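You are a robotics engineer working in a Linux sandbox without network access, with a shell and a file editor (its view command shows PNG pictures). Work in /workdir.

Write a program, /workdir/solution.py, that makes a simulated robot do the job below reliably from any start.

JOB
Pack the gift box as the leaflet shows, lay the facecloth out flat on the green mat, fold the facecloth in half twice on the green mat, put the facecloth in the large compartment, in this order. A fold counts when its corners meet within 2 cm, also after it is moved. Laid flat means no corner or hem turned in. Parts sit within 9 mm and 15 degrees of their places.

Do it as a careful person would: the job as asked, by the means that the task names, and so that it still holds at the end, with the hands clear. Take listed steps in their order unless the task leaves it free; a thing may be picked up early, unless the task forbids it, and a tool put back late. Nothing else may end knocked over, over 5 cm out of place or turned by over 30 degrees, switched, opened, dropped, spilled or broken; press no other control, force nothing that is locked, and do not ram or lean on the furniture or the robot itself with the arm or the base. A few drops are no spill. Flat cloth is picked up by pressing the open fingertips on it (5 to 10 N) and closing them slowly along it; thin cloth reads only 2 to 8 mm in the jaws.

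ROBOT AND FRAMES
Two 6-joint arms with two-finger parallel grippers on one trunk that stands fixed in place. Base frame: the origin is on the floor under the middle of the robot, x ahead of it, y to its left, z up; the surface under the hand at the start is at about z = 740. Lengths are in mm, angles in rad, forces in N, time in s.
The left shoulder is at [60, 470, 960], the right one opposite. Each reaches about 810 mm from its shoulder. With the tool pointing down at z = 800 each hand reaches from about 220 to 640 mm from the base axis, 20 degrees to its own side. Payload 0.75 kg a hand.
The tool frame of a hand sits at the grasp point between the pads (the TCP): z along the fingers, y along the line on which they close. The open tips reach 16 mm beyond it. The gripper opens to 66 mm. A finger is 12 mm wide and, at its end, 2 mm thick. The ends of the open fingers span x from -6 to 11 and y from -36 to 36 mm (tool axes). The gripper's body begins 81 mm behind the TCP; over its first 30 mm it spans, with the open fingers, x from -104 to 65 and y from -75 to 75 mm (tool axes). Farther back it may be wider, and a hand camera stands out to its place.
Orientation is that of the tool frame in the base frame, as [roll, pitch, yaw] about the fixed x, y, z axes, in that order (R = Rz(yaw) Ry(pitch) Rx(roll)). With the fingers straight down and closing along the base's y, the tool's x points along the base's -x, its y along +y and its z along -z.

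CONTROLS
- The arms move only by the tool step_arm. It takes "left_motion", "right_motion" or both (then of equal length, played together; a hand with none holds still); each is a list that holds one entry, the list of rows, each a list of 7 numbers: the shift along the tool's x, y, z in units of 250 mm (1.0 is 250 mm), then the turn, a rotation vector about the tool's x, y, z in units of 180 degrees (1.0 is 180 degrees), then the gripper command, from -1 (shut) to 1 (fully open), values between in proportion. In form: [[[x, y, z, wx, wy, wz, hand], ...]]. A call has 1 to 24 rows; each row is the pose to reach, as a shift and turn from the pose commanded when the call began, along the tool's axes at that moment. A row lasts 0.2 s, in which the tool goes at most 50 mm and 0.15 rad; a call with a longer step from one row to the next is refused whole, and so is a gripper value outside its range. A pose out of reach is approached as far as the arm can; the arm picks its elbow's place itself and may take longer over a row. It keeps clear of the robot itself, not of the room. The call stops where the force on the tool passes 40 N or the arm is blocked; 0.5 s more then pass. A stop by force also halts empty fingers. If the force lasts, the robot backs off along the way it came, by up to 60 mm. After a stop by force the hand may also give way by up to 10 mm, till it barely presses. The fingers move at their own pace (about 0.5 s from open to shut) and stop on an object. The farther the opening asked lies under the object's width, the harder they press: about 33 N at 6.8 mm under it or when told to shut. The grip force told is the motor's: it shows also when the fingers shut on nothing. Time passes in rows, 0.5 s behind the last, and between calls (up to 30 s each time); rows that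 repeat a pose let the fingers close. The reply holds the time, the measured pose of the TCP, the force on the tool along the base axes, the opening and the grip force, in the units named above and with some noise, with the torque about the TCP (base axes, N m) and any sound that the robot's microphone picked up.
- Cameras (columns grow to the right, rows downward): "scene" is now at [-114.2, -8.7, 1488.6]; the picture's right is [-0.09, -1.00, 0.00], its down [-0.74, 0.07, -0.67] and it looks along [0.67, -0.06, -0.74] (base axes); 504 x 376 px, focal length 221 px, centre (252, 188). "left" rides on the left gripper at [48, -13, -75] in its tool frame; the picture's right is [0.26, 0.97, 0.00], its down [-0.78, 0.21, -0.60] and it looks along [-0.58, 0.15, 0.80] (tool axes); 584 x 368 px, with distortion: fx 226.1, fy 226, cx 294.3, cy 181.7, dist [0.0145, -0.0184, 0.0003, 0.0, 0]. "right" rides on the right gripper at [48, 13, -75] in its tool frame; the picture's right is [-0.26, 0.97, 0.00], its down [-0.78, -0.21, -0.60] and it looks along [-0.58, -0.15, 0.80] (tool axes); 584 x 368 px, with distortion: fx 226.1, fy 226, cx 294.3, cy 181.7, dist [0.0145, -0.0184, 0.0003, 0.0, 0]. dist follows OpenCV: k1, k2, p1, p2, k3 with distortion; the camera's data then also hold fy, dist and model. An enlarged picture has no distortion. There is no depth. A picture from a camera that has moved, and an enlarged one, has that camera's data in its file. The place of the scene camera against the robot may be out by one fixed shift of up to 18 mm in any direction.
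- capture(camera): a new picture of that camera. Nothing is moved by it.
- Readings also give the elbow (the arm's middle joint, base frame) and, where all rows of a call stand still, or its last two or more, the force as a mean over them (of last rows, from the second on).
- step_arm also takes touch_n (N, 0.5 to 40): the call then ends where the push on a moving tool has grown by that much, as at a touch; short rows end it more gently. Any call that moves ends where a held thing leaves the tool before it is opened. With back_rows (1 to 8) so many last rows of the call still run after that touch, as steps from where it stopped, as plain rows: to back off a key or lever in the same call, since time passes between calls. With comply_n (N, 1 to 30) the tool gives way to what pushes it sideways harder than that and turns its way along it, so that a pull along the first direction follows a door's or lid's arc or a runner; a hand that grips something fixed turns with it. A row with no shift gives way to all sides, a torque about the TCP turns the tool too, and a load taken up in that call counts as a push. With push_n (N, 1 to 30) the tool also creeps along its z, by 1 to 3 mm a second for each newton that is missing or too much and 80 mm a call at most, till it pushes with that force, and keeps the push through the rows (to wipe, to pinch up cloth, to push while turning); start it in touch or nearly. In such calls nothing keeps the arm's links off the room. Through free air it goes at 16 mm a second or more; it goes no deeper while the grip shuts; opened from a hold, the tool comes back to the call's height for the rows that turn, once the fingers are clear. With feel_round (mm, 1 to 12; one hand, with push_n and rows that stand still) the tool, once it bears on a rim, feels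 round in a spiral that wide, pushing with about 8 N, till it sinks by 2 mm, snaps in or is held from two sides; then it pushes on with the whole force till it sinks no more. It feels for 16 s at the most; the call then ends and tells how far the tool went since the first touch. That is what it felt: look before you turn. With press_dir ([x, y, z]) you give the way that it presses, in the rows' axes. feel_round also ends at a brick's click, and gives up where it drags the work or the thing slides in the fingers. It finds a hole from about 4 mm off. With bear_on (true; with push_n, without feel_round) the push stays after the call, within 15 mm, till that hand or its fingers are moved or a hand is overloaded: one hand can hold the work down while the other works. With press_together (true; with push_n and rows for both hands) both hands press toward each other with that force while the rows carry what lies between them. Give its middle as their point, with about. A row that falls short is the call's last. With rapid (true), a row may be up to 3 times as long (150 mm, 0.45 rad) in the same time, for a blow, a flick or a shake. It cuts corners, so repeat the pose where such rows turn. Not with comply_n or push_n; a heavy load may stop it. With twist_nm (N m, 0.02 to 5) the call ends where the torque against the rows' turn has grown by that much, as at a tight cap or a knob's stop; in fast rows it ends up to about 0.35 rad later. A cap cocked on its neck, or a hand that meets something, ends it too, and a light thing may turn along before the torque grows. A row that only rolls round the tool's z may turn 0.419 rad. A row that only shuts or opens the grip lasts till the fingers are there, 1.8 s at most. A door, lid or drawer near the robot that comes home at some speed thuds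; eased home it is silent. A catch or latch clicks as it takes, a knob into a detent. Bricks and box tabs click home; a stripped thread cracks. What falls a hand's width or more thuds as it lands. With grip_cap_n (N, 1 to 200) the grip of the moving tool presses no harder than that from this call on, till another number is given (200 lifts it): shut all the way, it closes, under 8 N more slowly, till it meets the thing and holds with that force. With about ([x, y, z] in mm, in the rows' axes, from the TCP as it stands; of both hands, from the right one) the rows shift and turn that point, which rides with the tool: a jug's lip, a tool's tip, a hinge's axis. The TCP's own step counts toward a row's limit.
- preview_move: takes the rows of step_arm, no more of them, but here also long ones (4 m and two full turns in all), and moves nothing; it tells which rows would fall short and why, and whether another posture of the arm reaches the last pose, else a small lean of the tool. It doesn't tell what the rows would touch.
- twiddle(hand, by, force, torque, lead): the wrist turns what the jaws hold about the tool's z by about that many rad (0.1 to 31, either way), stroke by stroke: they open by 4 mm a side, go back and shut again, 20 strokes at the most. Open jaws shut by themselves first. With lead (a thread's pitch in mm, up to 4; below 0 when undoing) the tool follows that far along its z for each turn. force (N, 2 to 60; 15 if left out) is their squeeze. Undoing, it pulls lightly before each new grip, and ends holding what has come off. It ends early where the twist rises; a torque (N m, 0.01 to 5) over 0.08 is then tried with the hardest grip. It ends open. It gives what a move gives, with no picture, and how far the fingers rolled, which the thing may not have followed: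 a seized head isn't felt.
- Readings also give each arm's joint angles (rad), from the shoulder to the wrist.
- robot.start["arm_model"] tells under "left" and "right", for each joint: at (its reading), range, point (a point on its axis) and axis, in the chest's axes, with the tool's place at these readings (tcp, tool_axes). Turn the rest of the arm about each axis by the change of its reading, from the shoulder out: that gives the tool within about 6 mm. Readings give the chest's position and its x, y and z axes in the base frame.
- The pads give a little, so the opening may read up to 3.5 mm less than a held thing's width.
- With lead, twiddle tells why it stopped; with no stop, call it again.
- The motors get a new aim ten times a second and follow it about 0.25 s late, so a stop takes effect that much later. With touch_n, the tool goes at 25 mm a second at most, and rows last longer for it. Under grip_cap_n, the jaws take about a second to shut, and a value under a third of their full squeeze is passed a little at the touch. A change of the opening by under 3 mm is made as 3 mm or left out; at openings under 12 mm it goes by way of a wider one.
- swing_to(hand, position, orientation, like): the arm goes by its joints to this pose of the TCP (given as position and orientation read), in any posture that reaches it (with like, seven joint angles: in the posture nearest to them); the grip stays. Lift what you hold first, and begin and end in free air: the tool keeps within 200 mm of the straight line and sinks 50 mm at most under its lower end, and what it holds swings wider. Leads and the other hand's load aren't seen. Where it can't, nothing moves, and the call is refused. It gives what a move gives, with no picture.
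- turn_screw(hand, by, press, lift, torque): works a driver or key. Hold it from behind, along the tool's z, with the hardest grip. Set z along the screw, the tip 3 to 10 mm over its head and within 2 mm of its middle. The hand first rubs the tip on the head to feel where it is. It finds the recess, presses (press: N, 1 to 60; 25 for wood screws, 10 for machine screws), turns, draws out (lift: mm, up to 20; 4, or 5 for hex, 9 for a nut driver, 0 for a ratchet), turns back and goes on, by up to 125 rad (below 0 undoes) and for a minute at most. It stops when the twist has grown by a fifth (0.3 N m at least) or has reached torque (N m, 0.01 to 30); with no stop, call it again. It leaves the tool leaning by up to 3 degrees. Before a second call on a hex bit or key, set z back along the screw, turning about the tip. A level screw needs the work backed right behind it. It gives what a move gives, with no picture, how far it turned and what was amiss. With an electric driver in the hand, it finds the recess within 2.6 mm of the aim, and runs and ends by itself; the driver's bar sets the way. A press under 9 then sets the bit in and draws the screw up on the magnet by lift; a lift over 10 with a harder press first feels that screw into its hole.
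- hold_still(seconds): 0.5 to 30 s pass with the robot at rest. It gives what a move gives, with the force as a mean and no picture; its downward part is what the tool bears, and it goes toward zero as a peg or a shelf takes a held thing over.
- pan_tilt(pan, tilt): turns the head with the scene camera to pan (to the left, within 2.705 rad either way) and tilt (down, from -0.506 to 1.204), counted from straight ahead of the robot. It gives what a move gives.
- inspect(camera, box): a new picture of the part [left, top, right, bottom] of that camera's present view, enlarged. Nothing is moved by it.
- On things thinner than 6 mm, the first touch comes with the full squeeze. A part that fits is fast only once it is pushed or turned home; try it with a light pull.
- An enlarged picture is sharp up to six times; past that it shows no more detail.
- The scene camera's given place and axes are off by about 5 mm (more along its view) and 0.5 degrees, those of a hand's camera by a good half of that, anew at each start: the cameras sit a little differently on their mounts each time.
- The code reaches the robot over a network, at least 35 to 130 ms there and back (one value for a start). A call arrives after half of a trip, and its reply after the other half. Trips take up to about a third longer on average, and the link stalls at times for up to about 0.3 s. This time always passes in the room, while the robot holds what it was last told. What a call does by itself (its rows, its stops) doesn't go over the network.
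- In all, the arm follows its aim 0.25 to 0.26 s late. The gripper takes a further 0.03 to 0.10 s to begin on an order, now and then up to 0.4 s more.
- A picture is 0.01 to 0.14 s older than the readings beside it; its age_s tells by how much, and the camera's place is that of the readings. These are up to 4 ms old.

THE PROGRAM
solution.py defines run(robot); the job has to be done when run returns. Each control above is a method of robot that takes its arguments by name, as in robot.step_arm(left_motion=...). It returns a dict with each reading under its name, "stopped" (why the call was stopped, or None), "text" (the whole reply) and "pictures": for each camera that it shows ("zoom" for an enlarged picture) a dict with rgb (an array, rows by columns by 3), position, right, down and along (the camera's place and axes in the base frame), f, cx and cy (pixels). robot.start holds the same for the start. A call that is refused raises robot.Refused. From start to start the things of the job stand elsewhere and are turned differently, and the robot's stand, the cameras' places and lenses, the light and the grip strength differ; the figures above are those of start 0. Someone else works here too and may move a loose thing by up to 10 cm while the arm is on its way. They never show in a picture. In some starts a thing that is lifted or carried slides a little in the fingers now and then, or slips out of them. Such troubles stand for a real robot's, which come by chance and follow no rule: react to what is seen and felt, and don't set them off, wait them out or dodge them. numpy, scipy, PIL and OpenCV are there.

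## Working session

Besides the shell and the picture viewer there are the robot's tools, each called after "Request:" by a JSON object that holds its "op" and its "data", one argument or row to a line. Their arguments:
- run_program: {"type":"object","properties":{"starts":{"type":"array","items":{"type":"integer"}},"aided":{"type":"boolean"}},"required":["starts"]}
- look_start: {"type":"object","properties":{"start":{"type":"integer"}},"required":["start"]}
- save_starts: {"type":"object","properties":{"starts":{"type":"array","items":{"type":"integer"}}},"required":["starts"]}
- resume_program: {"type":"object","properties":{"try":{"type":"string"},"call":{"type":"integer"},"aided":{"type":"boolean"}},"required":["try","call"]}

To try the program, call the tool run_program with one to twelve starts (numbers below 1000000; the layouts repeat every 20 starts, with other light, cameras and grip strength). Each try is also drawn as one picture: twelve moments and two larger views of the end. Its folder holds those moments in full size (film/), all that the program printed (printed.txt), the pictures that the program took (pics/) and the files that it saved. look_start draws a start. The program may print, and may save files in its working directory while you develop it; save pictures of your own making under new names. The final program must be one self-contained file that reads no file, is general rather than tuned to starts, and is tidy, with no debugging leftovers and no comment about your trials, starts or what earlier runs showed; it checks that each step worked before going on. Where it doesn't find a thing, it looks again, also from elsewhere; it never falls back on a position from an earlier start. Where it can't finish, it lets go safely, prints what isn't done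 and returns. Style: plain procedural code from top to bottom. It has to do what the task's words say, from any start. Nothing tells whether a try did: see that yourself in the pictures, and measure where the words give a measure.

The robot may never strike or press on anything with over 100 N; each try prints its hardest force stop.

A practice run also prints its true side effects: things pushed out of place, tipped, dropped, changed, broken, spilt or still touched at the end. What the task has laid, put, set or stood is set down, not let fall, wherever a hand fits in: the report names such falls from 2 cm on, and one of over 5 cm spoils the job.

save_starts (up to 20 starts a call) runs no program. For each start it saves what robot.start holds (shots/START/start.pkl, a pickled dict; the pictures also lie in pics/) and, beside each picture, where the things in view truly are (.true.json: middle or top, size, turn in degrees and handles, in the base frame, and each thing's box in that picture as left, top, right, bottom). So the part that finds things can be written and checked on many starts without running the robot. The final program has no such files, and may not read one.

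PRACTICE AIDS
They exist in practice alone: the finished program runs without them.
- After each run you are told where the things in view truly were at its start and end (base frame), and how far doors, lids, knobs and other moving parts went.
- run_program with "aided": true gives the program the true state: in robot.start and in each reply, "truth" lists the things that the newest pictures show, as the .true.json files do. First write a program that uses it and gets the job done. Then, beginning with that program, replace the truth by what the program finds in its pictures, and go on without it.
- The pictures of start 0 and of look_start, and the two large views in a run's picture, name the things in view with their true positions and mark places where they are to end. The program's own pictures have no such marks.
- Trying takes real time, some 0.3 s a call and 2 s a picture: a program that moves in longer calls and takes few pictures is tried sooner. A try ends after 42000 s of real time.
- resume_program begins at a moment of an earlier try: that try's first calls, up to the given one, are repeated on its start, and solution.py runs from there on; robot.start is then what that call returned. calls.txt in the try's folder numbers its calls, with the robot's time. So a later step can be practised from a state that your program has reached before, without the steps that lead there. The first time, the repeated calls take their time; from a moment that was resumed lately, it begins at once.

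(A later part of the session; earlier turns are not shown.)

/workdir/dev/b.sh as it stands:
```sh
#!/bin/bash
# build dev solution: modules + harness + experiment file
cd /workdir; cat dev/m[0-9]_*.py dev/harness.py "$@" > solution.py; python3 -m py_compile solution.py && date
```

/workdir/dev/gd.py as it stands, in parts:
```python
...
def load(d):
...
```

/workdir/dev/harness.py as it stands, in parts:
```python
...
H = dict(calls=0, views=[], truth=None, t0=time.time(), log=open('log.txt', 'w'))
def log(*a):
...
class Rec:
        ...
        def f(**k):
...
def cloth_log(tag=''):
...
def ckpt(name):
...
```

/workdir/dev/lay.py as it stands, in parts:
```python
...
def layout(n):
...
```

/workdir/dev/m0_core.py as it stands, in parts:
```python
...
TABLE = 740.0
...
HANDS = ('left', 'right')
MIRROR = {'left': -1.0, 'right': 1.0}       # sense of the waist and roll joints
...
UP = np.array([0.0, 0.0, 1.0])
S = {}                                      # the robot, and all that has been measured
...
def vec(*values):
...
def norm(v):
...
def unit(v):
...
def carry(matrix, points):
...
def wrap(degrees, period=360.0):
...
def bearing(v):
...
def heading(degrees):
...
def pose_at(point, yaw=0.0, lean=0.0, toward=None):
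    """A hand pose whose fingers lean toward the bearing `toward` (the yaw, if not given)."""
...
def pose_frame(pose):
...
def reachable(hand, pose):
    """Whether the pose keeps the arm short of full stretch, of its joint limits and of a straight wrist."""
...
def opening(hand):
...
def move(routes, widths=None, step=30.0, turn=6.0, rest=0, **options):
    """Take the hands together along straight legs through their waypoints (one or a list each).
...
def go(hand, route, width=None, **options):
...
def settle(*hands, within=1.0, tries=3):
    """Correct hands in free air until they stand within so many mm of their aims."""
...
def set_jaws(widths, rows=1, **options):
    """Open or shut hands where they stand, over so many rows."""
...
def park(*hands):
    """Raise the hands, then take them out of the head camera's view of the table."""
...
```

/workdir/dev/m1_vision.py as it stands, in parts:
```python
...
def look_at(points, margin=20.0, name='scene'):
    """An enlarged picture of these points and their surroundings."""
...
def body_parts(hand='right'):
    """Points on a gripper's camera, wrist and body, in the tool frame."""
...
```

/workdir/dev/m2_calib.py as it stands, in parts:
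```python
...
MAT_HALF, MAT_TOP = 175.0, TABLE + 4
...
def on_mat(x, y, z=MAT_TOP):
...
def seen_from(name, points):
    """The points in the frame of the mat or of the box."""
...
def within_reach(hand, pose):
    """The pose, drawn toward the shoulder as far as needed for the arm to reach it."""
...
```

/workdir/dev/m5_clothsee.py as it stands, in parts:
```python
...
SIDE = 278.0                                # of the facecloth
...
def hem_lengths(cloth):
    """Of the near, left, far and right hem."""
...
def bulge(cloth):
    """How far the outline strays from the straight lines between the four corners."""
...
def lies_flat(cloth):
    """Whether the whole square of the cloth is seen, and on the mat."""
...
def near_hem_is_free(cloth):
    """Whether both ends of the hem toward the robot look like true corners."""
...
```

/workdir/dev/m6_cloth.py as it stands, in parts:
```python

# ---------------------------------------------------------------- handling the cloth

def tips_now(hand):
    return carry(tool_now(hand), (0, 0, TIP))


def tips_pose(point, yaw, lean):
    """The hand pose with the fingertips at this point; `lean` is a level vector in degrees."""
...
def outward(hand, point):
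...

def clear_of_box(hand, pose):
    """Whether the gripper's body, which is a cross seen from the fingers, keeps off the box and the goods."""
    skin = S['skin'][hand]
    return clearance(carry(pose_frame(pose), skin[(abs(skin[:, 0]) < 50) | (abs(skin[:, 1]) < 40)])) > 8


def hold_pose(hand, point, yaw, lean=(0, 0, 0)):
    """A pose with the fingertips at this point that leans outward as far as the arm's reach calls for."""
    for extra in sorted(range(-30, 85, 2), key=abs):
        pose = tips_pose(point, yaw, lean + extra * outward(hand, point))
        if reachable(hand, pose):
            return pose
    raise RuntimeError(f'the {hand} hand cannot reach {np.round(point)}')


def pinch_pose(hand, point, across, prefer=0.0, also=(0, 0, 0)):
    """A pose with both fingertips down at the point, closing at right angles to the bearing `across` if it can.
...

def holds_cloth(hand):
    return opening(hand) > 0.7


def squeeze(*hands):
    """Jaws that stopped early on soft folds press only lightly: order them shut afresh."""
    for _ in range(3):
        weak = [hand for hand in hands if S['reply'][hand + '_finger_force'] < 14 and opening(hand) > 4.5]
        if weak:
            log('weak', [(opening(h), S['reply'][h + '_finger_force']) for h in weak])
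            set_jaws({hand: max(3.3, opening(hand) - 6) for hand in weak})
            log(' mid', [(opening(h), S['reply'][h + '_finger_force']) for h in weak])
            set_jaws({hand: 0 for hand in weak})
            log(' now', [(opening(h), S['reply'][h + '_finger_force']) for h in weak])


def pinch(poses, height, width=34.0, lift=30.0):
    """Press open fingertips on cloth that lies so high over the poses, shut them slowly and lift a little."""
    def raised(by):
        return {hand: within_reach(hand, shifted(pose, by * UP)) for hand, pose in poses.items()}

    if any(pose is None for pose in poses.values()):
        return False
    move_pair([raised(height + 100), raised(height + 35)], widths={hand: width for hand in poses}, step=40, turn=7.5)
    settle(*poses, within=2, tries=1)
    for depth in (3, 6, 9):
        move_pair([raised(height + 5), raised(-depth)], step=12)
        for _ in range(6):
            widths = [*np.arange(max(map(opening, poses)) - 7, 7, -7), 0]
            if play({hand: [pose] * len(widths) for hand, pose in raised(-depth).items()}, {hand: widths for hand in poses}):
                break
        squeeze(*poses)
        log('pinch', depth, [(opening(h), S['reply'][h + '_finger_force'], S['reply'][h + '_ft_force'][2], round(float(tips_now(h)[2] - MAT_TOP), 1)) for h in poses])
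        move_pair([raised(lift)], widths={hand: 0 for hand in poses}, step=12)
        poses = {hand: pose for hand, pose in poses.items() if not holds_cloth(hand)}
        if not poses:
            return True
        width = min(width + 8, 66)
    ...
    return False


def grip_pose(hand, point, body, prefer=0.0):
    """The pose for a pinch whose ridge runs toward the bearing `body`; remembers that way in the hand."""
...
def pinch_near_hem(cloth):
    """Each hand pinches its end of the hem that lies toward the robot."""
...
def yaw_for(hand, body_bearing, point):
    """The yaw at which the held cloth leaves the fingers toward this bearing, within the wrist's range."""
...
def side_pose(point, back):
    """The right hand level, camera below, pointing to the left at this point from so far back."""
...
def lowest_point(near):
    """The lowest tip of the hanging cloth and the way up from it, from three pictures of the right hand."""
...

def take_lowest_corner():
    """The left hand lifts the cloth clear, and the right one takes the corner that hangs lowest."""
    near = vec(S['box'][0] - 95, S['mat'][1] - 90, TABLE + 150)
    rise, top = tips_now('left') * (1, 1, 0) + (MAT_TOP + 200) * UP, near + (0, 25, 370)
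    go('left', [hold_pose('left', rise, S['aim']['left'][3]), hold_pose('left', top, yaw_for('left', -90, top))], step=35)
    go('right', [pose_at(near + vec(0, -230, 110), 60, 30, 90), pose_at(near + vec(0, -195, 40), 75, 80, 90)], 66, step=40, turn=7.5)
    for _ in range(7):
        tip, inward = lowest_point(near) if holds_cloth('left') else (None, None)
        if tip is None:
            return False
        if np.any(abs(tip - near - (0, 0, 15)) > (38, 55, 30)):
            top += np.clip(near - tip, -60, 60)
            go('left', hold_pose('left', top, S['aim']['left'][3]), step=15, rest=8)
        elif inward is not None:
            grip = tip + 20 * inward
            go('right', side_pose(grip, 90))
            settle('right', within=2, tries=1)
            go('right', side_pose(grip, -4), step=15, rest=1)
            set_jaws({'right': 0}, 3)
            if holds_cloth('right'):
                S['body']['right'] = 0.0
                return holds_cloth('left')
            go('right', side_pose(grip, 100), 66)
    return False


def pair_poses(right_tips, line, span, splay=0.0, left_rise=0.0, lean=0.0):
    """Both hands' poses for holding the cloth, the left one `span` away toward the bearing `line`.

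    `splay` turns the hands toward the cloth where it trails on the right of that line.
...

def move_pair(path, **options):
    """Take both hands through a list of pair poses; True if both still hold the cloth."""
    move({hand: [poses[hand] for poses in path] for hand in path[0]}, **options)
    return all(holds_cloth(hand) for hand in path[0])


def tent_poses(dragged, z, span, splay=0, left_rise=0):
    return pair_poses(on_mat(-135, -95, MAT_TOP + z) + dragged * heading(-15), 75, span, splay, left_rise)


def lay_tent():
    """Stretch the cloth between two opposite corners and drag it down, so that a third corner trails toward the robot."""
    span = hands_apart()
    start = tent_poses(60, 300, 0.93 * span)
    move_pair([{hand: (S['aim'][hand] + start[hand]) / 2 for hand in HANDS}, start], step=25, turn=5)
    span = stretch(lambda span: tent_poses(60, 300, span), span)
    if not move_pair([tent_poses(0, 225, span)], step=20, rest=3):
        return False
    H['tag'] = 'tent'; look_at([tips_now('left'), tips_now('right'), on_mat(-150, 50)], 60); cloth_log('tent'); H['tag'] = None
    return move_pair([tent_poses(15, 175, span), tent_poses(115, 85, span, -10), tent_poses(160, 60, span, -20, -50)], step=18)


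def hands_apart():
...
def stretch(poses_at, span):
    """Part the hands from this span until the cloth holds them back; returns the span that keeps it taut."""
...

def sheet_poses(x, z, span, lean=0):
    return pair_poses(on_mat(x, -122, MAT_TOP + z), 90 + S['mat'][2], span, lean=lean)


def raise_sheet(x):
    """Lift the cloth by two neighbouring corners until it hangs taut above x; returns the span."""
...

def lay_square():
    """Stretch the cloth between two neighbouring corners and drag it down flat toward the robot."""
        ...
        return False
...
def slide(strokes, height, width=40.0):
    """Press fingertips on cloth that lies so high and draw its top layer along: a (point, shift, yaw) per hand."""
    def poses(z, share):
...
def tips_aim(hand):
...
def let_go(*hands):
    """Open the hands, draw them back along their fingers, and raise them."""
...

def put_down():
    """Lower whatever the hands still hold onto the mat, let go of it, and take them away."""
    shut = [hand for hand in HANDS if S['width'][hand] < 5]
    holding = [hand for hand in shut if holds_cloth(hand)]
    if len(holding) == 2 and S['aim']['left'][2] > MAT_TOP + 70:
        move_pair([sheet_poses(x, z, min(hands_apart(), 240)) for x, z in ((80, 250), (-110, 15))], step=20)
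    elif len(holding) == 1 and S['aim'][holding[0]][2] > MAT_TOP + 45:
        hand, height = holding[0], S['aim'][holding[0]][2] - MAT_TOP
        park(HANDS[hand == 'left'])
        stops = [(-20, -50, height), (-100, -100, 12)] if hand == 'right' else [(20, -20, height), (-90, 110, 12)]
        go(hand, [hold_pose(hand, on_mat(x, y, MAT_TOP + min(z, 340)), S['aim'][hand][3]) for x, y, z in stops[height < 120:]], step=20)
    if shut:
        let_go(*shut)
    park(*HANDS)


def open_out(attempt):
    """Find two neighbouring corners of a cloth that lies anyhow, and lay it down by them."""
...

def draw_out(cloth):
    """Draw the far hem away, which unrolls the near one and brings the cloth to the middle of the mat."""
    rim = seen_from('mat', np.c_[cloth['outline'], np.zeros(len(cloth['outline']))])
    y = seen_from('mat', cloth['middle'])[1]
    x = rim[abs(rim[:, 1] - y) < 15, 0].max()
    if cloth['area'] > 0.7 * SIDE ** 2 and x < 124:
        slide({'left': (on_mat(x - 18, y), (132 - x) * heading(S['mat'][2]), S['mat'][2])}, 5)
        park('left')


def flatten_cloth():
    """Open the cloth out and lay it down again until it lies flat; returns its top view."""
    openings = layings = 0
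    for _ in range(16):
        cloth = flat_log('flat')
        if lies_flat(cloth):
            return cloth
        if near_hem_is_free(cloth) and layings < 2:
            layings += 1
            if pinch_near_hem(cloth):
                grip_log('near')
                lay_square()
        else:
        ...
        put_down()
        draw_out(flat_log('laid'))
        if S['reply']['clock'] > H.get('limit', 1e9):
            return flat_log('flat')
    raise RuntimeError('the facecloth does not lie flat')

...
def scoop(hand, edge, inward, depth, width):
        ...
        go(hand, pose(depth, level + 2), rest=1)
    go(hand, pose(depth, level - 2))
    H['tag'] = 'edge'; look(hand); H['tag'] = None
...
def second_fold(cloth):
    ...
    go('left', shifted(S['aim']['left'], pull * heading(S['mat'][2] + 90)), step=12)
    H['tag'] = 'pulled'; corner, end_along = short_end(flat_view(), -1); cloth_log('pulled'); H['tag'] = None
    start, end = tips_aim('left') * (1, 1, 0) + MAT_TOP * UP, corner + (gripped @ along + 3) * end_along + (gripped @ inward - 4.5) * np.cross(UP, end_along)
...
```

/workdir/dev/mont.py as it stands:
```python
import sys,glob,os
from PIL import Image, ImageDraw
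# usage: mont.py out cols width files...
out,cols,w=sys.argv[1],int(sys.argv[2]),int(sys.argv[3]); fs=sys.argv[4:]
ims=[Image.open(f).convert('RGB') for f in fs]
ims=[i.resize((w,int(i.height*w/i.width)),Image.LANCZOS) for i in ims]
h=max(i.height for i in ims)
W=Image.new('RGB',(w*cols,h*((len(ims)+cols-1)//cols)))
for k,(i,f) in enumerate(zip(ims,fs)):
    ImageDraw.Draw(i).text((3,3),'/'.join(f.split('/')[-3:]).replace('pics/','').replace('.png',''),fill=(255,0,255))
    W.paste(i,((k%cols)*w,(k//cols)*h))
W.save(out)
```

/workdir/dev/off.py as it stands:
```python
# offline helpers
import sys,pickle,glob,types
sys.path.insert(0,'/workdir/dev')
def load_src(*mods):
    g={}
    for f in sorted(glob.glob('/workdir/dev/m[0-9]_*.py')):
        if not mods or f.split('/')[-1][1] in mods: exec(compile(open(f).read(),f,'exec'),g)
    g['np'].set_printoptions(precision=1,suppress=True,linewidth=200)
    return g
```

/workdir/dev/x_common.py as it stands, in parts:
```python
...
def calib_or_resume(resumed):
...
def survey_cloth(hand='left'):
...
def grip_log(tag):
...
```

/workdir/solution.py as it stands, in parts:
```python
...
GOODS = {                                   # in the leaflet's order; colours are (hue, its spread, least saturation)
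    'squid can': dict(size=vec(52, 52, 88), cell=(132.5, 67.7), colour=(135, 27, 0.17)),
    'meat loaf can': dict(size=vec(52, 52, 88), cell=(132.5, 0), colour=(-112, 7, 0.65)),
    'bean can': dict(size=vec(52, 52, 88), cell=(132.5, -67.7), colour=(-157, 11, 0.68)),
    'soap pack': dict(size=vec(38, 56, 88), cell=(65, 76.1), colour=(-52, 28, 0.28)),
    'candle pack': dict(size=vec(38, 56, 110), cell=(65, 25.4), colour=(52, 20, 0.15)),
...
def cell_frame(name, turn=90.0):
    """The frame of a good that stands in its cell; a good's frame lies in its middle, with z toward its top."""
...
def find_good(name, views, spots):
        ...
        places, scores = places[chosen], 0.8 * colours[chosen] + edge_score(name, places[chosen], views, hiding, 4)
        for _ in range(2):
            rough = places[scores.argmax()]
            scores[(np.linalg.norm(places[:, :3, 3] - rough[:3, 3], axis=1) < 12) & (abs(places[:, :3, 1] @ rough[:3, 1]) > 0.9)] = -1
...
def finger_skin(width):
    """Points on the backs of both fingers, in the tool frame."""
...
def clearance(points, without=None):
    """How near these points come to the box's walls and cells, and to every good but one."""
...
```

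```bash
cd /workdir
cat > dev/t29.py <<'EOF'
from gd import *
from lay import layout
load('/workdir/runs/028_start5')
S['errors']={h:np.zeros(17) for h in HANDS}; S['skin']={h:np.concatenate(body_parts(h)) for h in HANDS}
def pair(f):
    try: P=f()
    except RuntimeError as e: return '  X'
    return '/'.join('%d'%norm(p[4:]) for p in P.values())+':%d'%min(clearance(carry(pose_frame(p),S['skin'][h])) for h,p in P.items())
def pp(hand,p,across,also=(0,0,0)):
    q=pinch_pose(hand,p,across,also=also)
    return 'X' if q is None else 's%d,l%d'%(wrap(q[3]-across,180),norm(q[4:]))
LINE=float(sys.argv[1]); RX,RY=map(float,sys.argv[2:4])
def tent(d,z,span,splay=0,rise=0): return pair_poses(on_mat(RX,RY,MAT_TOP+z)+(160-d)*heading(LINE-90),LINE,span,splay,rise)
for n in range(20):
    L=layout(n); m,b=L['green mat'],L['gift box']; S['mat']=vec(*m['centre'][:2],m['yaw']+90); S['box']=vec(*b['centre'][:2],b['yaw']+90)
    S['goods']={k:cell_frame(k) for k in GOODS}; S['body']={'right':0,'left':0}
    apex=on_mat(RX,RY)+193*heading(LINE)+160*heading(LINE-90)
    print('%2d'%n,S['mat'].astype(int),*[pair(lambda:tent(*a)) for a in((60,300,390),(0,225,390),(15,175,390),(115,85,390,10),(160,60,390,20,-50))], 'apex',pp('left',apex,LINE-45), 'slide', *[pp('right',on_mat(x,-115),50,also=(42,0,0)) for x in(-20,10,40)])
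EOF
cd dev; python3 t29.py 80 -130 -130
```

```text
 0 [446  97   1] 7/0:279 7/0:192 1/0:155 0/0:117 0/0:104 apex s0,l0 slide s0,l6 s0,l12 s10,l18
 1 [456 135   0] 17/0:263 15/0:179 9/0:141 0/0:108 0/0:103 apex s0,l0 slide s-10,l15 s-29,l24 X
 2 [490 136  -2] 23/0:265 21/0:177 15/0:143 0/0:124 0/0:104 apex s0,l0 slide s0,l21 s-19,l29 X
 3 [498 132   1] 23/0:258 23/0:170 17/0:134 0/0:110 0/0:102 apex s0,l0 slide s-10,l24 s-29,l36 X
 4 [436 188   0] 23/0:261 23/0:171 17/0:138 1/0:122 0/0:104 apex s0,l0 slide s0,l24 s-20,l33 X
 5 [441 228  -3] 33/0:256 31/0:171 25/0:144 11/0:117 7/0:108 apex s0,l0 slide s0,l36 s0,l42 X
 6 [438 180   1] 23/0:259 21/0:172 15/0:137 0/0:117 0/0:102 apex s0,l0 slide s0,l24 s-30,l36 X
 7 [498 136  -1] 23/0:261 23/0:172 17/0:137 0/0:116 0/0:103 apex s0,l0 slide s-10,l24 s-30,l36 X
 8 [440  92   2] 5/0:281 5/0:193 0/0:155 0/0:117 0/0:103 apex s0,l0 slide s0,l3 s0,l9 s10,l14
 9 [390 136  -1] 7/0:280 5/0:194 0/0:157 0/0:122 0/0:103 apex s0,l0 slide s0,l3 s10,l9 s-30,l14
10 [450  83  -1] 7/0:283 5/0:195 0/0:158 0/0:125 0/0:103 apex s0,l0 slide s0,l3 s-20,l9 s-29,l21
11 [451  93   1] 7/0:283 7/0:194 1/0:158 0/0:127 0/0:104 apex s0,l0 slide s0,l6 s-10,l12 s-20,l23
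12 [450 197   1] 27/0:258 27/0:167 21/0:136 5/0:119 0/0:104 apex s0,l0 slide s-10,l29 X X
13 [491 144  -1] 23/0:264 23/0:174 17/0:141 0/0:124 0/0:105 apex s0,l0 slide s0,l24 s-20,l33 X
14 [450  84  -1] 7/0:277 5/0:193 0/0:154 0/0:114 0/0:103 apex s0,l0 slide s0,l3 s10,l9 s-45,l18
15 [442 175   4] 21/0:264 21/0:177 15/0:144 0/0:121 0/0:112 apex s0,l0 slide s0,l24 s0,l29 s-9,l39
16 [436 120  -2] 11/0:286 9/0:200 3/0:169 0/0:133 0/0:116 apex s0,l0 slide s0,l9 s0,l12 s0,l18
17 [506 135   0] 25/0:254 25/0:166 19/0:131 0/0:108 0/0:103 apex s0,l0 slide s-9,l24 s-30,l39 X
18 [446 197   3] 27/0:247 25/0:163 19/0:127 3/0:104 0/0:104 apex s0,l0 slide s-10,l29 X X
19 [444 184   2] 23/0:256 23/0:168 17/0:132 1/0:110 0/0:102 apex s0,l0 slide s-10,l27 X X
```

Request:
{"op": "save_starts", "data": {
  "starts": [28,48,68,88,101,122,143,164,185,206,227,249,270,291,312,333,354,375,396,417]
}}

```text
shots/28: start.pkl, pics/000_scene.true.json, pics/000_right.true.json, pics/000_left.true.json
shots/48: start.pkl, pics/000_scene.true.json, pics/000_right.true.json, pics/000_left.true.json
shots/68: start.pkl, pics/000_scene.true.json, pics/000_right.true.json, pics/000_left.true.json
shots/88: start.pkl, pics/000_scene.true.json, pics/000_right.true.json, pics/000_left.true.json
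shots/101: start.pkl, pics/000_scene.true.json, pics/000_right.true.json, pics/000_left.true.json
shots/122: start.pkl, pics/000_scene.true.json, pics/000_right.true.json, pics/000_left.true.json
shots/143: start.pkl, pics/000_scene.true.json, pics/000_right.true.json, pics/000_left.true.json
shots/164: start.pkl, pics/000_scene.true.json, pics/000_right.true.json, pics/000_left.true.json
shots/185: start.pkl, pics/000_scene.true.json, pics/000_right.true.json, pics/000_left.true.json
shots/206: start.pkl, pics/000_scene.true.json, pics/000_right.true.json, pics/000_left.true.json
shots/227: start.pkl, pics/000_scene.true.json, pics/000_right.true.json, pics/000_left.true.json
shots/249: start.pkl, pics/000_scene.true.json, pics/000_right.true.json, pics/000_left.true.json
shots/270: start.pkl, pics/000_scene.true.json, pics/000_right.true.json, pics/000_left.true.json
shots/291: start.pkl, pics/000_scene.true.json, pics/000_right.true.json, pics/000_left.true.json
shots/312: start.pkl, pics/000_scene.true.json, pics/000_right.true.json, pics/000_left.true.json
shots/333: start.pkl, pics/000_scene.true.json, pics/000_right.true.json, pics/000_left.true.json
shots/354: start.pkl, pics/000_scene.true.json, pics/000_right.true.json, pics/000_left.true.json
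shots/375: start.pkl, pics/000_scene.true.json, pics/000_right.true.json, pics/000_left.true.json
shots/396: start.pkl, pics/000_scene.true.json, pics/000_right.true.json, pics/000_left.true.json
shots/417: start.pkl, pics/000_scene.true.json, pics/000_right.true.json, pics/000_left.true.json
```

```bash
cd /workdir; cat > dev/t30.py <<'EOF'
import glob,pickle,numpy as np
rows=[]
for d in sorted(glob.glob('/workdir/shots/*'),key=lambda d:int(d.split('/')[-1])):
    s=pickle.load(open(d+'/start.pkl','rb'))
    rows.append('%s:'%d.split('/')[-1]+'/'.join('%d(%d)'%(p['rgb'].mean(),100*(p['rgb'].max(2)>=250).mean()) for p in (s['pictures'][k] for k in ('scene','left','right'))))
print(' '.join(rows))
EOF
python3 dev/t30.py; grep -v "^\[.*cloth" runs/030_start8/log.txt | head -20 | cut -c1-200; ls runs/030_start8/pics | head -30
```

```text
0:89(2)/102(2)/86(0) 1:85(5)/95(0)/94(0) 2:75(0)/91(0)/87(2) 3:75(1)/92(4)/73(0) 4:79(1)/105(11)/92(6) 5:71(0)/82(3)/79(0) 6:80(1)/78(0)/86(0) 7:79(0)/88(0)/76(0) 8:81(1)/193(59)/70(0) 9:76(0)/90(1)/91(3) 10:72(0)/91(0)/82(0) 11:83(2)/100(6)/89(5) 12:99(5)/115(16)/97(2) 13:95(5)/103(14)/96(0) 14:89(3)/118(20)/88(0) 15:73(0)/94(1)/84(0) 16:82(0)/108(16)/93(3) 17:88(3)/102(8)/99(8) 18:98(3)/105(0)/100(13) 19:92(1)/122(24)/98(12) 28:81(1)/101(10)/99(7) 48:95(4)/109(12)/90(0) 68:82(0)/91(0)/86(0) 88:83(1)/89(4)/95(3) 101:115(14)/104(0)/97(4) 122:83(4)/91(0)/100(10) 143:86(4)/104(8)/85(0) 164:81(0)/87(1)/84(0) 185:74(0)/100(6)/80(0) 206:96(4)/102(11)/79(0) 227:71(0)/95(12)/79(0) 249:87(3)/108(10)/91(0) 270:96(0)/110(13)/84(0) 291:92(3)/105(1)/83(0) 312:80(1)/108(16)/89(7) 333:91(3)/99(9)/90(2) 354:84(1)/109(19)/85(0) 375:77(0)/96(0)/108(13) 396:67(0)/70(0)/90(0) 417:61(0)/74(0)/91(2)
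[22 28s 27r] Traceback (most recent call last):
  File "solution.py", line 2097, in run
    experiment(begin(robot))
    ~~~~~~~~~~^^^^^^^^^^^^^^
  File "solution.py", line 2141, in experiment
    calib_or_resume(resumed)
    ~~~~~~~~~~~~~~~^^^^^^^^^
  File "solution.py", line 2107, in calib_or_resume
    log('calib', calibrate()); set_gauge(); ckpt('cal')
                 ~~~~~~~~~^^
  File "solution.py", line 770, in calibrate
    raise RuntimeError(f'the {hand} hand could not be calibrated')
RuntimeError: the left hand could not be calibrated

[22 28s 27r] end
000_left.json
000_left.png
000_right.json
000_right.png
000_scene.json
000_scene.png
006_scene.json
006_scene.png
007_zoom.json
007_zoom.png
008_zoom.json
008_zoom.png
009_zoom.json
009_zoom.png
011_left.json
011_left.png
014_left.json
014_left.png
016_left.json
016_left.png
019_left.json
019_left.png
021_left.json
021_left.png
024_left.json
024_left.png
026_left.json
026_left.png
```

```bash
cd /workdir; rm -f v/a.png; python3 dev/mont.py v/a.png 3 440 runs/030_start8/pics/000_left.png runs/030_start8/pics/011_left.png runs/030_start8/pics/014_left.png runs/030_start8/pics/019_left.png runs/030_start8/pics/026_left.png shots/8/pics/000_right.png; cat runs/030_start8/pics/011_left.json | head -c 600; python3 -c "
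import json;t=json.load(open('/workdir/shots/8/pics/000_scene.true.json'));print([ (x['name'],x.get('centre')) for x in (t if isinstance(t,list) else t['things'])][-6:])"
```

```text
{"position": [271.8, 63.7, 1054.9], "right": [-0.2606, 0.9654, 0.0027], "down": [0.778, 0.2083, 0.5928], "along": [0.5717, 0.1565, -0.8053], "f": 226.1, "cx": 294.3, "cy": 181.7, "fy": 226.0, "dist": [0.0145, -0.0184, 0.0003, 0.0, 0], "model": "radial", "age_s": 0.053}[('biscuit pack', [500.0, -577.0, 790.0]), ('facecloth', [531.0, 82.0, 766.0]), ('green mat', None), ('large compartment', None), ('green mat', [440.0, 92.0, 742.0]), ('gift goods board', [451.0, -445.0, 743.0])]
```

View /workdir/v/a.png

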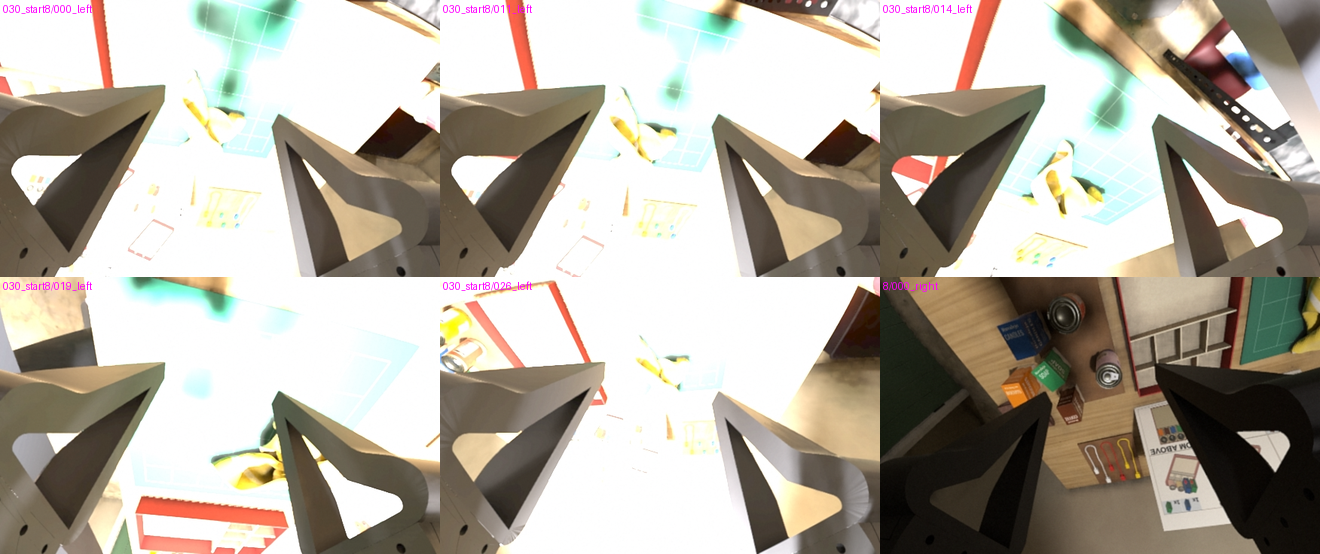

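```bash
cd /workdir; cp dev/m6_cloth.py dev/m6_cloth.ctx6.bak
python3 - <<'EOF'
import re
p='/workdir/dev/m6_cloth.py'; s=open(p).read()
def sub(name,new):
    global s
    m=re.search(r'^def %s\(.*?(?=^def |\Z)'%name,s,re.S|re.M); assert m,name
    s=s[:m.start()]+new.strip('\n')+'\n\n\n'+s[m.end():]
s=s.replace('''handling the cloth

def tips_now''','''handling the cloth

CLOTH_GRIP = 18.0                           # N
FAR_HEM = 128.0                             # where the far hem is to lie, counted from the mat's middle


def tips_now''')
sub('clear_of_box','''
def clear_of_box(hand, pose):
    """Whether the fingers and the gripper's body, which is a cross seen from them, keep off the box and the goods."""
    skin = S['skin'][hand]
    return clearance(carry(pose_frame(pose), np.r_[skin[(abs(skin[:, 0]) < 50) | (abs(skin[:, 1]) < 40)], finger_skin(44)])) > 8
''')
sub('hold_pose','''
def hold_pose(hand, point, yaw, lean=(0, 0, 0)):
    """A pose with the fingertips at this point, or near it, that leans outward as far as the arm's reach calls for."""
    for extra in sorted(range(-30, 85, 2), key=abs):
        pose = tips_pose(point, yaw, lean + extra * outward(hand, point))
        if reachable(hand, pose):
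            return pose
    out = outward(hand, point)
    return within_reach(hand, tips_pose(point, bearing(out) + np.clip(wrap(yaw - bearing(out)), -120, 120), 40 * out))
''')
sub('holds_cloth','''
def holds_cloth(hand):
    return opening(hand) > 1.2 and S['reply'][hand + '_finger_force'] > 2.5
''')
sub('squeeze','''
def squeeze(*hands):
    """Jaws that have stopped on soft folds may press only lightly; under a cap on the grip they follow the cloth as it gives."""
    set_jaws({hand: 0 for hand in hands}, grip_cap_n=CLOTH_GRIP)
''')
s=s.replace("widths={hand: width for hand in poses}, step=40, turn=7.5)\n    settle(*poses","widths={hand: width for hand in poses}, step=40, turn=7.5)\n    settle(*poses")
s=s.replace("move_pair([raised(height + 5), raised(-depth)], step=12)","move_pair([raised(height + 5), raised(-depth)], step=12, grip_cap_n=200)")
s=s.replace("move_pair([raised(lift)], widths={hand: 0 for hand in poses}, step=12)","for _ in range(2):\n            move_pair([raised(lift)], widths={hand: 0 for hand in poses}, step=12)")
sub('take_lowest_corner','''
def take_lowest_corner():
    """The left hand lifts the cloth clear, and the right one takes the corner that hangs lowest."""
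    near = vec(S['box'][0] - 95, S['mat'][1] - 90, TABLE + 150)
    rise, top = tips_now('left') * (1, 1, 0) + (MAT_TOP + 200) * UP, near + (0, 25, 370)
    go('left', [hold_pose('left', rise, S['aim']['left'][3]), hold_pose('left', top, yaw_for('left', -90, top))], step=35)
    go('right', [pose_at(near + vec(0, -230, 110), 60, 30, 90), pose_at(near + vec(0, -195, 40), 75, 80, 90)], 66, step=40, turn=7.5)
    reaches = itertools.cycle((8, 22, 36))
    for _ in range(8):
        tip, inward = lowest_point(near) if holds_cloth('left') else (None, None)
        if tip is None:
            return False
        if np.any(abs(tip - near - (0, 0, 15)) > (38, 55, 30)):
            top += np.clip(near - tip, -60, 60)
            go('left', hold_pose('left', top, S['aim']['left'][3]), step=15, rest=8)
        elif inward is not None:
            grip = tip + 20 * inward
            go('right', side_pose(grip, 90))
            settle('right', within=2, tries=1)
            go('right', side_pose(grip, -next(reaches)), step=15, rest=1, grip_cap_n=200)
            set_jaws({'right': 0}, 3)
            squeeze('right')
            log('grab', opening('right'), S['reply']['right_finger_force'])  #D
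            if holds_cloth('right'):
                S['body']['right'] = 0.0
                return holds_cloth('left')
            go('right', side_pose(grip, 100), 66)
    return False
''')
sub('move_pair','''
def move_pair(path, **options):
    """Take both hands through a list of pair poses; True if they got there and still hold the cloth."""
    return move({hand: [poses[hand] for poses in path] for hand in path[0]}, **options) and all(map(holds_cloth, path[0]))
''')
sub('tent_poses','''
def tent_poses(x, z, span, splay=0, left_rise=0):
    return pair_poses(on_mat(-130, -130, MAT_TOP + z) + x * heading(-10), 80, span, splay, left_rise)
''')
sub('lay_tent','''
def lay_tent():
    """Stretch the cloth between two opposite corners and drag it down, so that a third corner trails away from the robot."""
    span = hands_apart()
    start = tent_poses(100, 300, 0.93 * span)
    move_pair([{hand: (S['aim'][hand] + start[hand]) / 2 for hand in HANDS}, start], step=25, turn=5)
    span = stretch(lambda span: tent_poses(100, 300, span), span)
    if not move_pair([tent_poses(165, 225, span)], step=20, rest=3):
        return False
    snap('tent', [tips_now('left'), tips_now('right'), on_mat(100, 50)], 60)  #D
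    return move_pair([tent_poses(150, 175, span), tent_poses(50, 85, span, 10), tent_poses(0, 60, span, 20, -50)], step=18)
''')
sub('sheet_poses','''
def sheet_poses(x, z, span):
    return pair_poses(on_mat(x, -122, MAT_TOP + z), 90 + S['mat'][2], span)
''')
sub('lay_square','''
def lay_square(x):
    """Stretch the cloth between two neighbouring corners, and drag it down flat from x toward the robot."""
    span = raise_sheet(0)
    if move_pair([sheet_poses(x, 285, span)], step=20, rest=4):
        snap('sheet', [tips_now('left'), tips_now('right'), on_mat(130, 0)], 60)  #D
        path = [(0, 260), (14, 247), (58, 217), (159, 126), (240, 35), (256, 15)]
        move_pair([sheet_poses(x - dragged, z, span) for dragged, z in path], step=18)
''')
sub('put_down','''
def put_down():
    """Lower whatever the hands still hold onto the mat, let go of it, and take them away."""
    shut = [hand for hand in HANDS if S['width'][hand] < 5]
    holding = [hand for hand in shut if holds_cloth(hand)]
    height = max([tips_aim(hand)[2] - MAT_TOP for hand in holding], default=0)
    if len(holding) == 2 and height > 70:
        move_pair([sheet_poses(x, z, min(hands_apart(), 240)) for x, z in ((80, 250), (-110, 15))], step=20)
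    elif len(holding) == 1 and height > 45:
        hand = holding[0]
        park(HANDS[hand == 'left'])
        stops = [(20, -30, min(height, 340)), (-110, -100 * MIRROR[hand], 12)][int(height < 120):]
        go(hand, [hold_pose(hand, on_mat(x, y, MAT_TOP + z), S['aim'][hand][3]) for x, y, z in stops], step=20)
    if shut:
        let_go(*shut)
    park(*HANDS)
''')
sub('open_out','''
def corner_pose(cloth, corner):
    """The left hand's pose for pinching a corner: along a hem where it lies flat, else along the line to the cloth's middle."""
    if corner['doubt'] < 4 and corner['angle'] > 72:
        hem = max(corner['sides'], key=lambda side: abs(side @ outward('left', corner['tip'])))
        return grip_pose('left', corner['tip'] + 28 * corner['inward'], bearing(hem))
    inward = unit(cloth['middle'] - corner['tip'])
    return grip_pose('left', corner['tip'] + (26 if corner['doubt'] < 4 else 18) * inward, bearing(inward))


def open_out(attempt):
    """Find two neighbouring corners of a cloth that lies anyhow, and lay it down by them."""
    cloth = survey_cloth()
    tips = sorted(cloth['corners'], key=lambda corner: -norm(corner['tip'] - cloth['middle']))[:3]
    tips = [corner for corner in tips if corner_pose(cloth, corner) is not None]
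    if not tips:
        return
    corner = tips[attempt % len(tips)]
    if not (pinch({'left': corner_pose(cloth, corner)}, corner['height']) and take_lowest_corner() and lay_tent()):
        return
    let_go('left')
    held, corners = tips_now('right'), survey_cloth()['corners']
    for corner in [corner for corner in corners if 150 < norm(corner['tip'] - held) < 300][:1]:
        hem = max(corner['sides'], key=lambda side: side @ (held - corner['tip']))
        if pinch({'left': grip_pose('left', corner['tip'] + 28 * corner['inward'], bearing(hem))}, corner['height']):
            lay_square(120)
''')
sub('draw_out','''
def draw_out(cloth):
    """Draw the cloth away by its side hems, which unrolls the near hem and brings it to its place on the mat."""
    def hem_point(x, side):
        return on_mat(x, side * (max(side * rim[abs(rim[:, 0] - x) < 6, 1], default=0) - 24))

    rim = seen_from('mat', np.c_[cloth['outline'], np.zeros(len(cloth['outline']))])
    far = np.percentile(rim[:, 0], 88)
    if cloth['area'] < 0.8 * SIDE ** 2 or not 9 < abs(FAR_HEM - far) < 70:
        return
    shift, aside = (FAR_HEM - far) * heading(S['mat'][2]), 2 * heading(S['mat'][2] + 90)
    for x in range(30, -61, -15):
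        if pinch_pose('right', hem_point(x, -1), 50, also=shift) is not None:
            strokes = {'right': (hem_point(x, -1), shift - aside, 50), 'left': (hem_point(far - 50, 1), shift + aside, 0)}
            slide(strokes, 5, 20)
            break
    park(*HANDS)
''')
s=s.replace("                grip_log('near')\n                lay_square()","                lay_square(90)")
s=s.replace("        if S['reply']['clock'] > H.get('limit', 1e9):\n            return flat_log('flat')\n","")
s=s.replace("flat_log('flat')","flat_view()").replace("draw_out(flat_log('laid'))","draw_out(flat_view())")
s=s.replace("go(hand, pose(depth, level - 2))","go(hand, pose(depth, level - 2), grip_cap_n=200)")
open(p,'w').write(s.rstrip('\n')+'\n')

p='/workdir/dev/x_common.py'; s=open(p).read()
s=re.sub(r"def flat_log.*?    return c\n",'''_flat_view = flat_view
def flat_view(height=3.0):
    tag = H.get('ftag', 'flat'); H['tag'] = tag; c = _flat_view(height); H['tag'] = None; cloth_log(tag)
    H.setdefault('tops', []).append(dict(call=H['calls'], cloth=c, truth=corners() if H['truth'] else None, open=lies_open()))
    log(tag, 'area %.3f' % (c['area'] / SIDE ** 2), 'hems', hem_lengths(c), 'bulge %.0f' % bulge(c), 'mid', seen_from('mat', c['middle'])[:2], 'flat', lies_flat(c), 'open', lies_open())
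    if S['reply']['clock'] > H.get('limit', 1e9): raise RuntimeError('time limit')
    return c
def lies_open(): return H['truth']['facecloth']['lies_open'] if H['truth'] else ''
def flat_log(tag):
    H['ftag'] = tag; c = flat_view(); H['ftag'] = 'flat'; return c
def snap(tag, points, margin):
    if H['truth']: H['tag'] = tag; look_at(points, margin); cloth_log(tag); H['tag'] = None
def traced(name):
    f = globals()[name]
    def g(*a, **k):
        r = f(*a, **k)
        if H['truth']: grip_log('%s -> %s' % (name, r if isinstance(r, (bool, np.bool_)) else ''))
        else: log(name, r if isinstance(r, (bool, np.bool_)) else '')
        return r
    globals()[name] = g
for _n in ('pinch', 'take_lowest_corner', 'lay_tent', 'lay_square', 'slide'): traced(_n)
''',s,1,re.S)
open(p,'w').write(s)
EOF
cat > dev/x14.py <<'EOF'
def experiment(resumed):
    calib_or_resume(resumed)
    H['watch'] = True; out = []
    for n in range(3):
        open_out(0); put_down(); cloth = flat_log('laid'); out.append(('chain', lies_open()))
        if near_hem_is_free(cloth): break
    draw_out(cloth); cloth = flat_log('laid'); out.append(lies_open())
    for n in range(2):
        if not near_hem_is_free(cloth) or S['reply']['clock'] > 420: break
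        if lies_flat(cloth): ckpt('fine%d' % n)
        if pinch_near_hem(cloth): lay_square(90)
        put_down(); cloth = flat_log('laid'); out.append(('relay', lies_open()))
        draw_out(cloth); cloth = flat_log('laid'); out.append(lies_open())
    ckpt('fine'); print(out)
EOF
dev/b.sh dev/x_common.py dev/x14.py
```

```text
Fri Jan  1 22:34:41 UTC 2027<stdin>:176: DeprecationWarning: 'count' is passed as positional argument
```

Request:
{"op": "run_program", "data": {
  "starts": [15,18,12,1],
  "aided": true
}}

```text
start 15: the program ran to its end; ended at 292 s after 166 calls; force stops 0; side effects: none; picture: runs/033_start15/film.png
truly, at the start (base frame, mm): gift box middle [452.0, -174.0, 760.0], turned -89.0 degrees; squid can middle [551.0, -353.0, 790.0], turned -120.0 degrees; meat loaf can middle [366.0, -360.0, 790.0], turned 105.0 degrees; bean can middle [451.0, -353.0, 790.0], turned -40.0 degrees; soap pack middle [442.0, -447.0, 790.0], turned 71.0 degrees; candle pack middle [358.0, -524.0, 795.0], turned -111.0 degrees; coffee pack middle [580.0, -443.0, 791.0], turned -88.0 degrees; biscuit pack middle [467.0, -529.0, 790.0], turned -129.0 degrees; facecloth middle [437.0, 134.0, 767.0], its own corners [[428.0, 204.0, 763.0], [472.0, 142.0, 746.0], [503.0, 182.0, 770.0], [323.0, 71.0, 748.0]], 23% lying open; green mat top [442.0, 175.0, 744.0], turned -86.0 degrees; large compartment top [384.0, -175.0, 743.0], turned -89.0 degrees; green mat middle [442.0, 175.0, 742.0], turned -86.0 degrees; gift goods board middle [451.0, -395.0, 743.0], turned -90.0 degrees
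truly, at the end (base frame, mm): gift box middle [452.0, -174.0, 760.0], turned -89.0 degrees; squid can middle [551.0, -353.0, 790.0], turned -120.0 degrees; meat loaf can middle [366.0, -360.0, 790.0], turned 105.0 degrees; bean can middle [451.0, -353.0, 790.0], turned -40.0 degrees; soap pack middle [442.0, -447.0, 790.0], turned 71.0 degrees; candle pack middle [358.0, -524.0, 795.0], turned -111.0 degrees; coffee pack middle [580.0, -443.0, 791.0], turned -88.0 degrees; biscuit pack middle [467.0, -529.0, 790.0], turned -129.0 degrees; facecloth middle [405.0, 184.0, 747.0], its own corners [[257.0, 313.0, 747.0], [284.0, 27.0, 749.0], [558.0, 64.0, 747.0], [542.0, 336.0, 747.0]], 96% lying open; green mat top [442.0, 175.0, 744.0], turned -86.0 degrees; large compartment top [384.0, -175.0, 743.0], turned -89.0 degrees
[('chain', 1.0), 1.0, ('relay', 0.99), 0.98, ('relay', 0.98), 0.96]

start 18: the program ran to its end; ended at 322 s after 183 calls; force stops 0; side effects: none; picture: runs/033_start18/film.png
truly, at the start (base frame, mm): gift box middle [445.0, -123.0, 760.0], turned -89.0 degrees; squid can middle [551.0, -303.0, 790.0], turned -120.0 degrees; meat loaf can middle [373.0, -469.0, 784.0], turned -175.0 degrees; bean can middle [466.0, -482.0, 784.0], turned -127.0 degrees; soap pack middle [349.0, -306.0, 790.0], turned 148.0 degrees; candle pack middle [469.0, -288.0, 801.0], turned -165.0 degrees; coffee pack middle [580.0, -393.0, 791.0], turned -88.0 degrees; biscuit pack middle [370.0, -383.0, 796.0], turned -104.0 degrees; facecloth middle [448.0, 152.0, 767.0], its own corners [[435.0, 224.0, 773.0], [479.0, 172.0, 746.0], [498.0, 213.0, 771.0], [345.0, 48.0, 749.0]], 24% lying open; green mat top [446.0, 197.0, 744.0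], turned -87.0 degrees; large compartment top [377.0, -125.0, 743.0], turned -89.0 degrees; gift goods board middle [451.0, -345.0, 743.0], turned -90.0 degrees; green mat middle [446.0, 197.0, 742.0], turned -87.0 degrees
truly, at the end (base frame, mm): gift box middle [445.0, -123.0, 760.0], turned -89.0 degrees; squid can middle [551.0, -303.0, 790.0], turned -120.0 degrees; meat loaf can middle [373.0, -469.0, 784.0], turned -175.0 degrees; bean can middle [466.0, -482.0, 784.0], turned -127.0 degrees; soap pack middle [349.0, -306.0, 790.0], turned 148.0 degrees; candle pack middle [469.0, -288.0, 801.0], turned -165.0 degrees; coffee pack middle [580.0, -393.0, 791.0], turned -88.0 degrees; biscuit pack middle [370.0, -383.0, 796.0], turned -104.0 degrees; facecloth middle [381.0, 199.0, 747.0], its own corners [[235.0, 339.0, 742.0], [240.0, 63.0, 745.0], [525.0, 55.0, 747.0], [516.0, 343.0, 747.0]], 98% lying open; green mat top [446.0, 197.0, 744.0], turned -87.0 degrees; large compartment top [377.0, -125.0, 743.0], turned -89.0 degrees
[('chain', 0.97), 0.95, ('relay', 0.9), 0.93, ('relay', 0.98), 0.98]

start 12: the program ran to its end; ended at 311 s after 170 calls; force stops 1, the hardest at 40 N; side effects: none; picture: runs/033_start12/film.png
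truly, at the start (base frame, mm): gift box middle [468.0, -123.0, 760.0], turned -91.0 degrees; squid can middle [551.0, -303.0, 790.0], turned -120.0 degrees; meat loaf can middle [323.0, -312.0, 790.0], turned -44.0 degrees; bean can middle [474.0, -302.0, 790.0], turned 177.0 degrees; soap pack middle [307.0, -480.0, 784.0], turned 123.0 degrees; candle pack middle [322.0, -393.0, 801.0], turned -94.0 degrees; coffee pack middle [580.0, -393.0, 791.0], turned -88.0 degrees; biscuit pack middle [422.0, -499.0, 759.0], turned 72.0 degrees; facecloth middle [488.0, 134.0, 767.0], its own corners [[472.0, 202.0, 769.0], [519.0, 145.0, 746.0], [536.0, 192.0, 775.0], [376.0, 63.0, 747.0]], 24% lying open; green mat top [450.0, 197.0, 744.0], turned -89.0 degrees; large compartment top [401.0, -122.0, 743.0], turned -91.0 degrees; gift goods board middle [451.0, -345.0, 743.0], turned -90.0 degrees; green mat middle [450.0, 197.0, 742.0], turned -89.0 degrees
truly, at the end (base frame, mm): gift box middle [468.0, -123.0, 760.0], turned -91.0 degrees; squid can middle [551.0, -303.0, 790.0], turned -120.0 degrees; meat loaf can middle [323.0, -312.0, 790.0], turned -44.0 degrees; bean can middle [474.0, -302.0, 790.0], turned 177.0 degrees; soap pack middle [307.0, -480.0, 784.0], turned 123.0 degrees; candle pack middle [322.0, -393.0, 801.0], turned -94.0 degrees; coffee pack middle [580.0, -393.0, 791.0], turned -88.0 degrees; biscuit pack middle [422.0, -499.0, 759.0], turned 72.0 degrees; facecloth middle [414.0, 205.0, 748.0], its own corners [[278.0, 348.0, 747.0], [278.0, 61.0, 749.0], [540.0, 65.0, 747.0], [564.0, 342.0, 747.0]], 93% lying open; green mat top [450.0, 196.0, 744.0], turned -89.0 degrees; large compartment top [401.0, -122.0, 743.0], turned -91.0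 degrees
[('chain', 0.94), 0.94, ('relay', 0.96), 0.97, ('relay', 0.9), 0.93]

start 1: the program ran to its end; ended at 330 s after 184 calls; force stops 0; side effects: none; picture: runs/033_start1/film.png
truly, at the start (base frame, mm): gift box middle [451.0, -175.0, 760.0], turned -90.0 degrees; squid can middle [551.0, -353.0, 790.0], turned -120.0 degrees; meat loaf can middle [319.0, -369.0, 790.0], turned 129.0 degrees; bean can middle [417.0, -413.0, 790.0], turned 167.0 degrees; soap pack middle [513.0, -437.0, 790.0], turned 15.0 degrees; candle pack middle [455.0, -528.0, 795.0], turned -26.0 degrees; coffee pack middle [580.0, -443.0, 791.0], turned -88.0 degrees; biscuit pack middle [372.0, -530.0, 790.0], turned 26.0 degrees; facecloth middle [493.0, 79.0, 767.0], its own corners [[404.0, 138.0, 747.0], [523.0, 97.0, 746.0], [498.0, 157.0, 763.0], [429.0, -39.0, 747.0]], 24% lying open; green mat top [456.0, 135.0, 744.0], turned -90.0 degrees; large compartment top [384.0, -175.0, 743.0], turned -90.0 degrees; gift goods board middle [451.0, -395.0, 743.0], turned -90.0 degrees; green mat middle [456.0, 135.0, 742.0], turned -90.0 degrees
truly, at the end (base frame, mm): gift box middle [451.0, -175.0, 760.0], turned -90.0 degrees; squid can middle [551.0, -353.0, 790.0], turned -120.0 degrees; meat loaf can middle [319.0, -369.0, 790.0], turned 129.0 degrees; bean can middle [417.0, -413.0, 790.0], turned 167.0 degrees; soap pack middle [513.0, -437.0, 790.0], turned 15.0 degrees; candle pack middle [455.0, -528.0, 795.0], turned -26.0 degrees; coffee pack middle [580.0, -443.0, 791.0], turned -88.0 degrees; biscuit pack middle [372.0, -530.0, 790.0], turned 26.0 degrees; facecloth middle [420.0, 147.0, 748.0], its own corners [[286.0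, 286.0, 747.0], [289.0, -1.0, 748.0], [562.0, 20.0, 747.0], [565.0, 287.0, 747.0]], 95% lying open; green mat top [456.0, 135.0, 744.0], turned -90.0 degrees; large compartment top [384.0, -175.0, 743.0], turned -90.0 degrees
[('chain', 0.9), 0.92, ('relay', 0.88), 0.94, ('relay', 0.96), 0.95]
```

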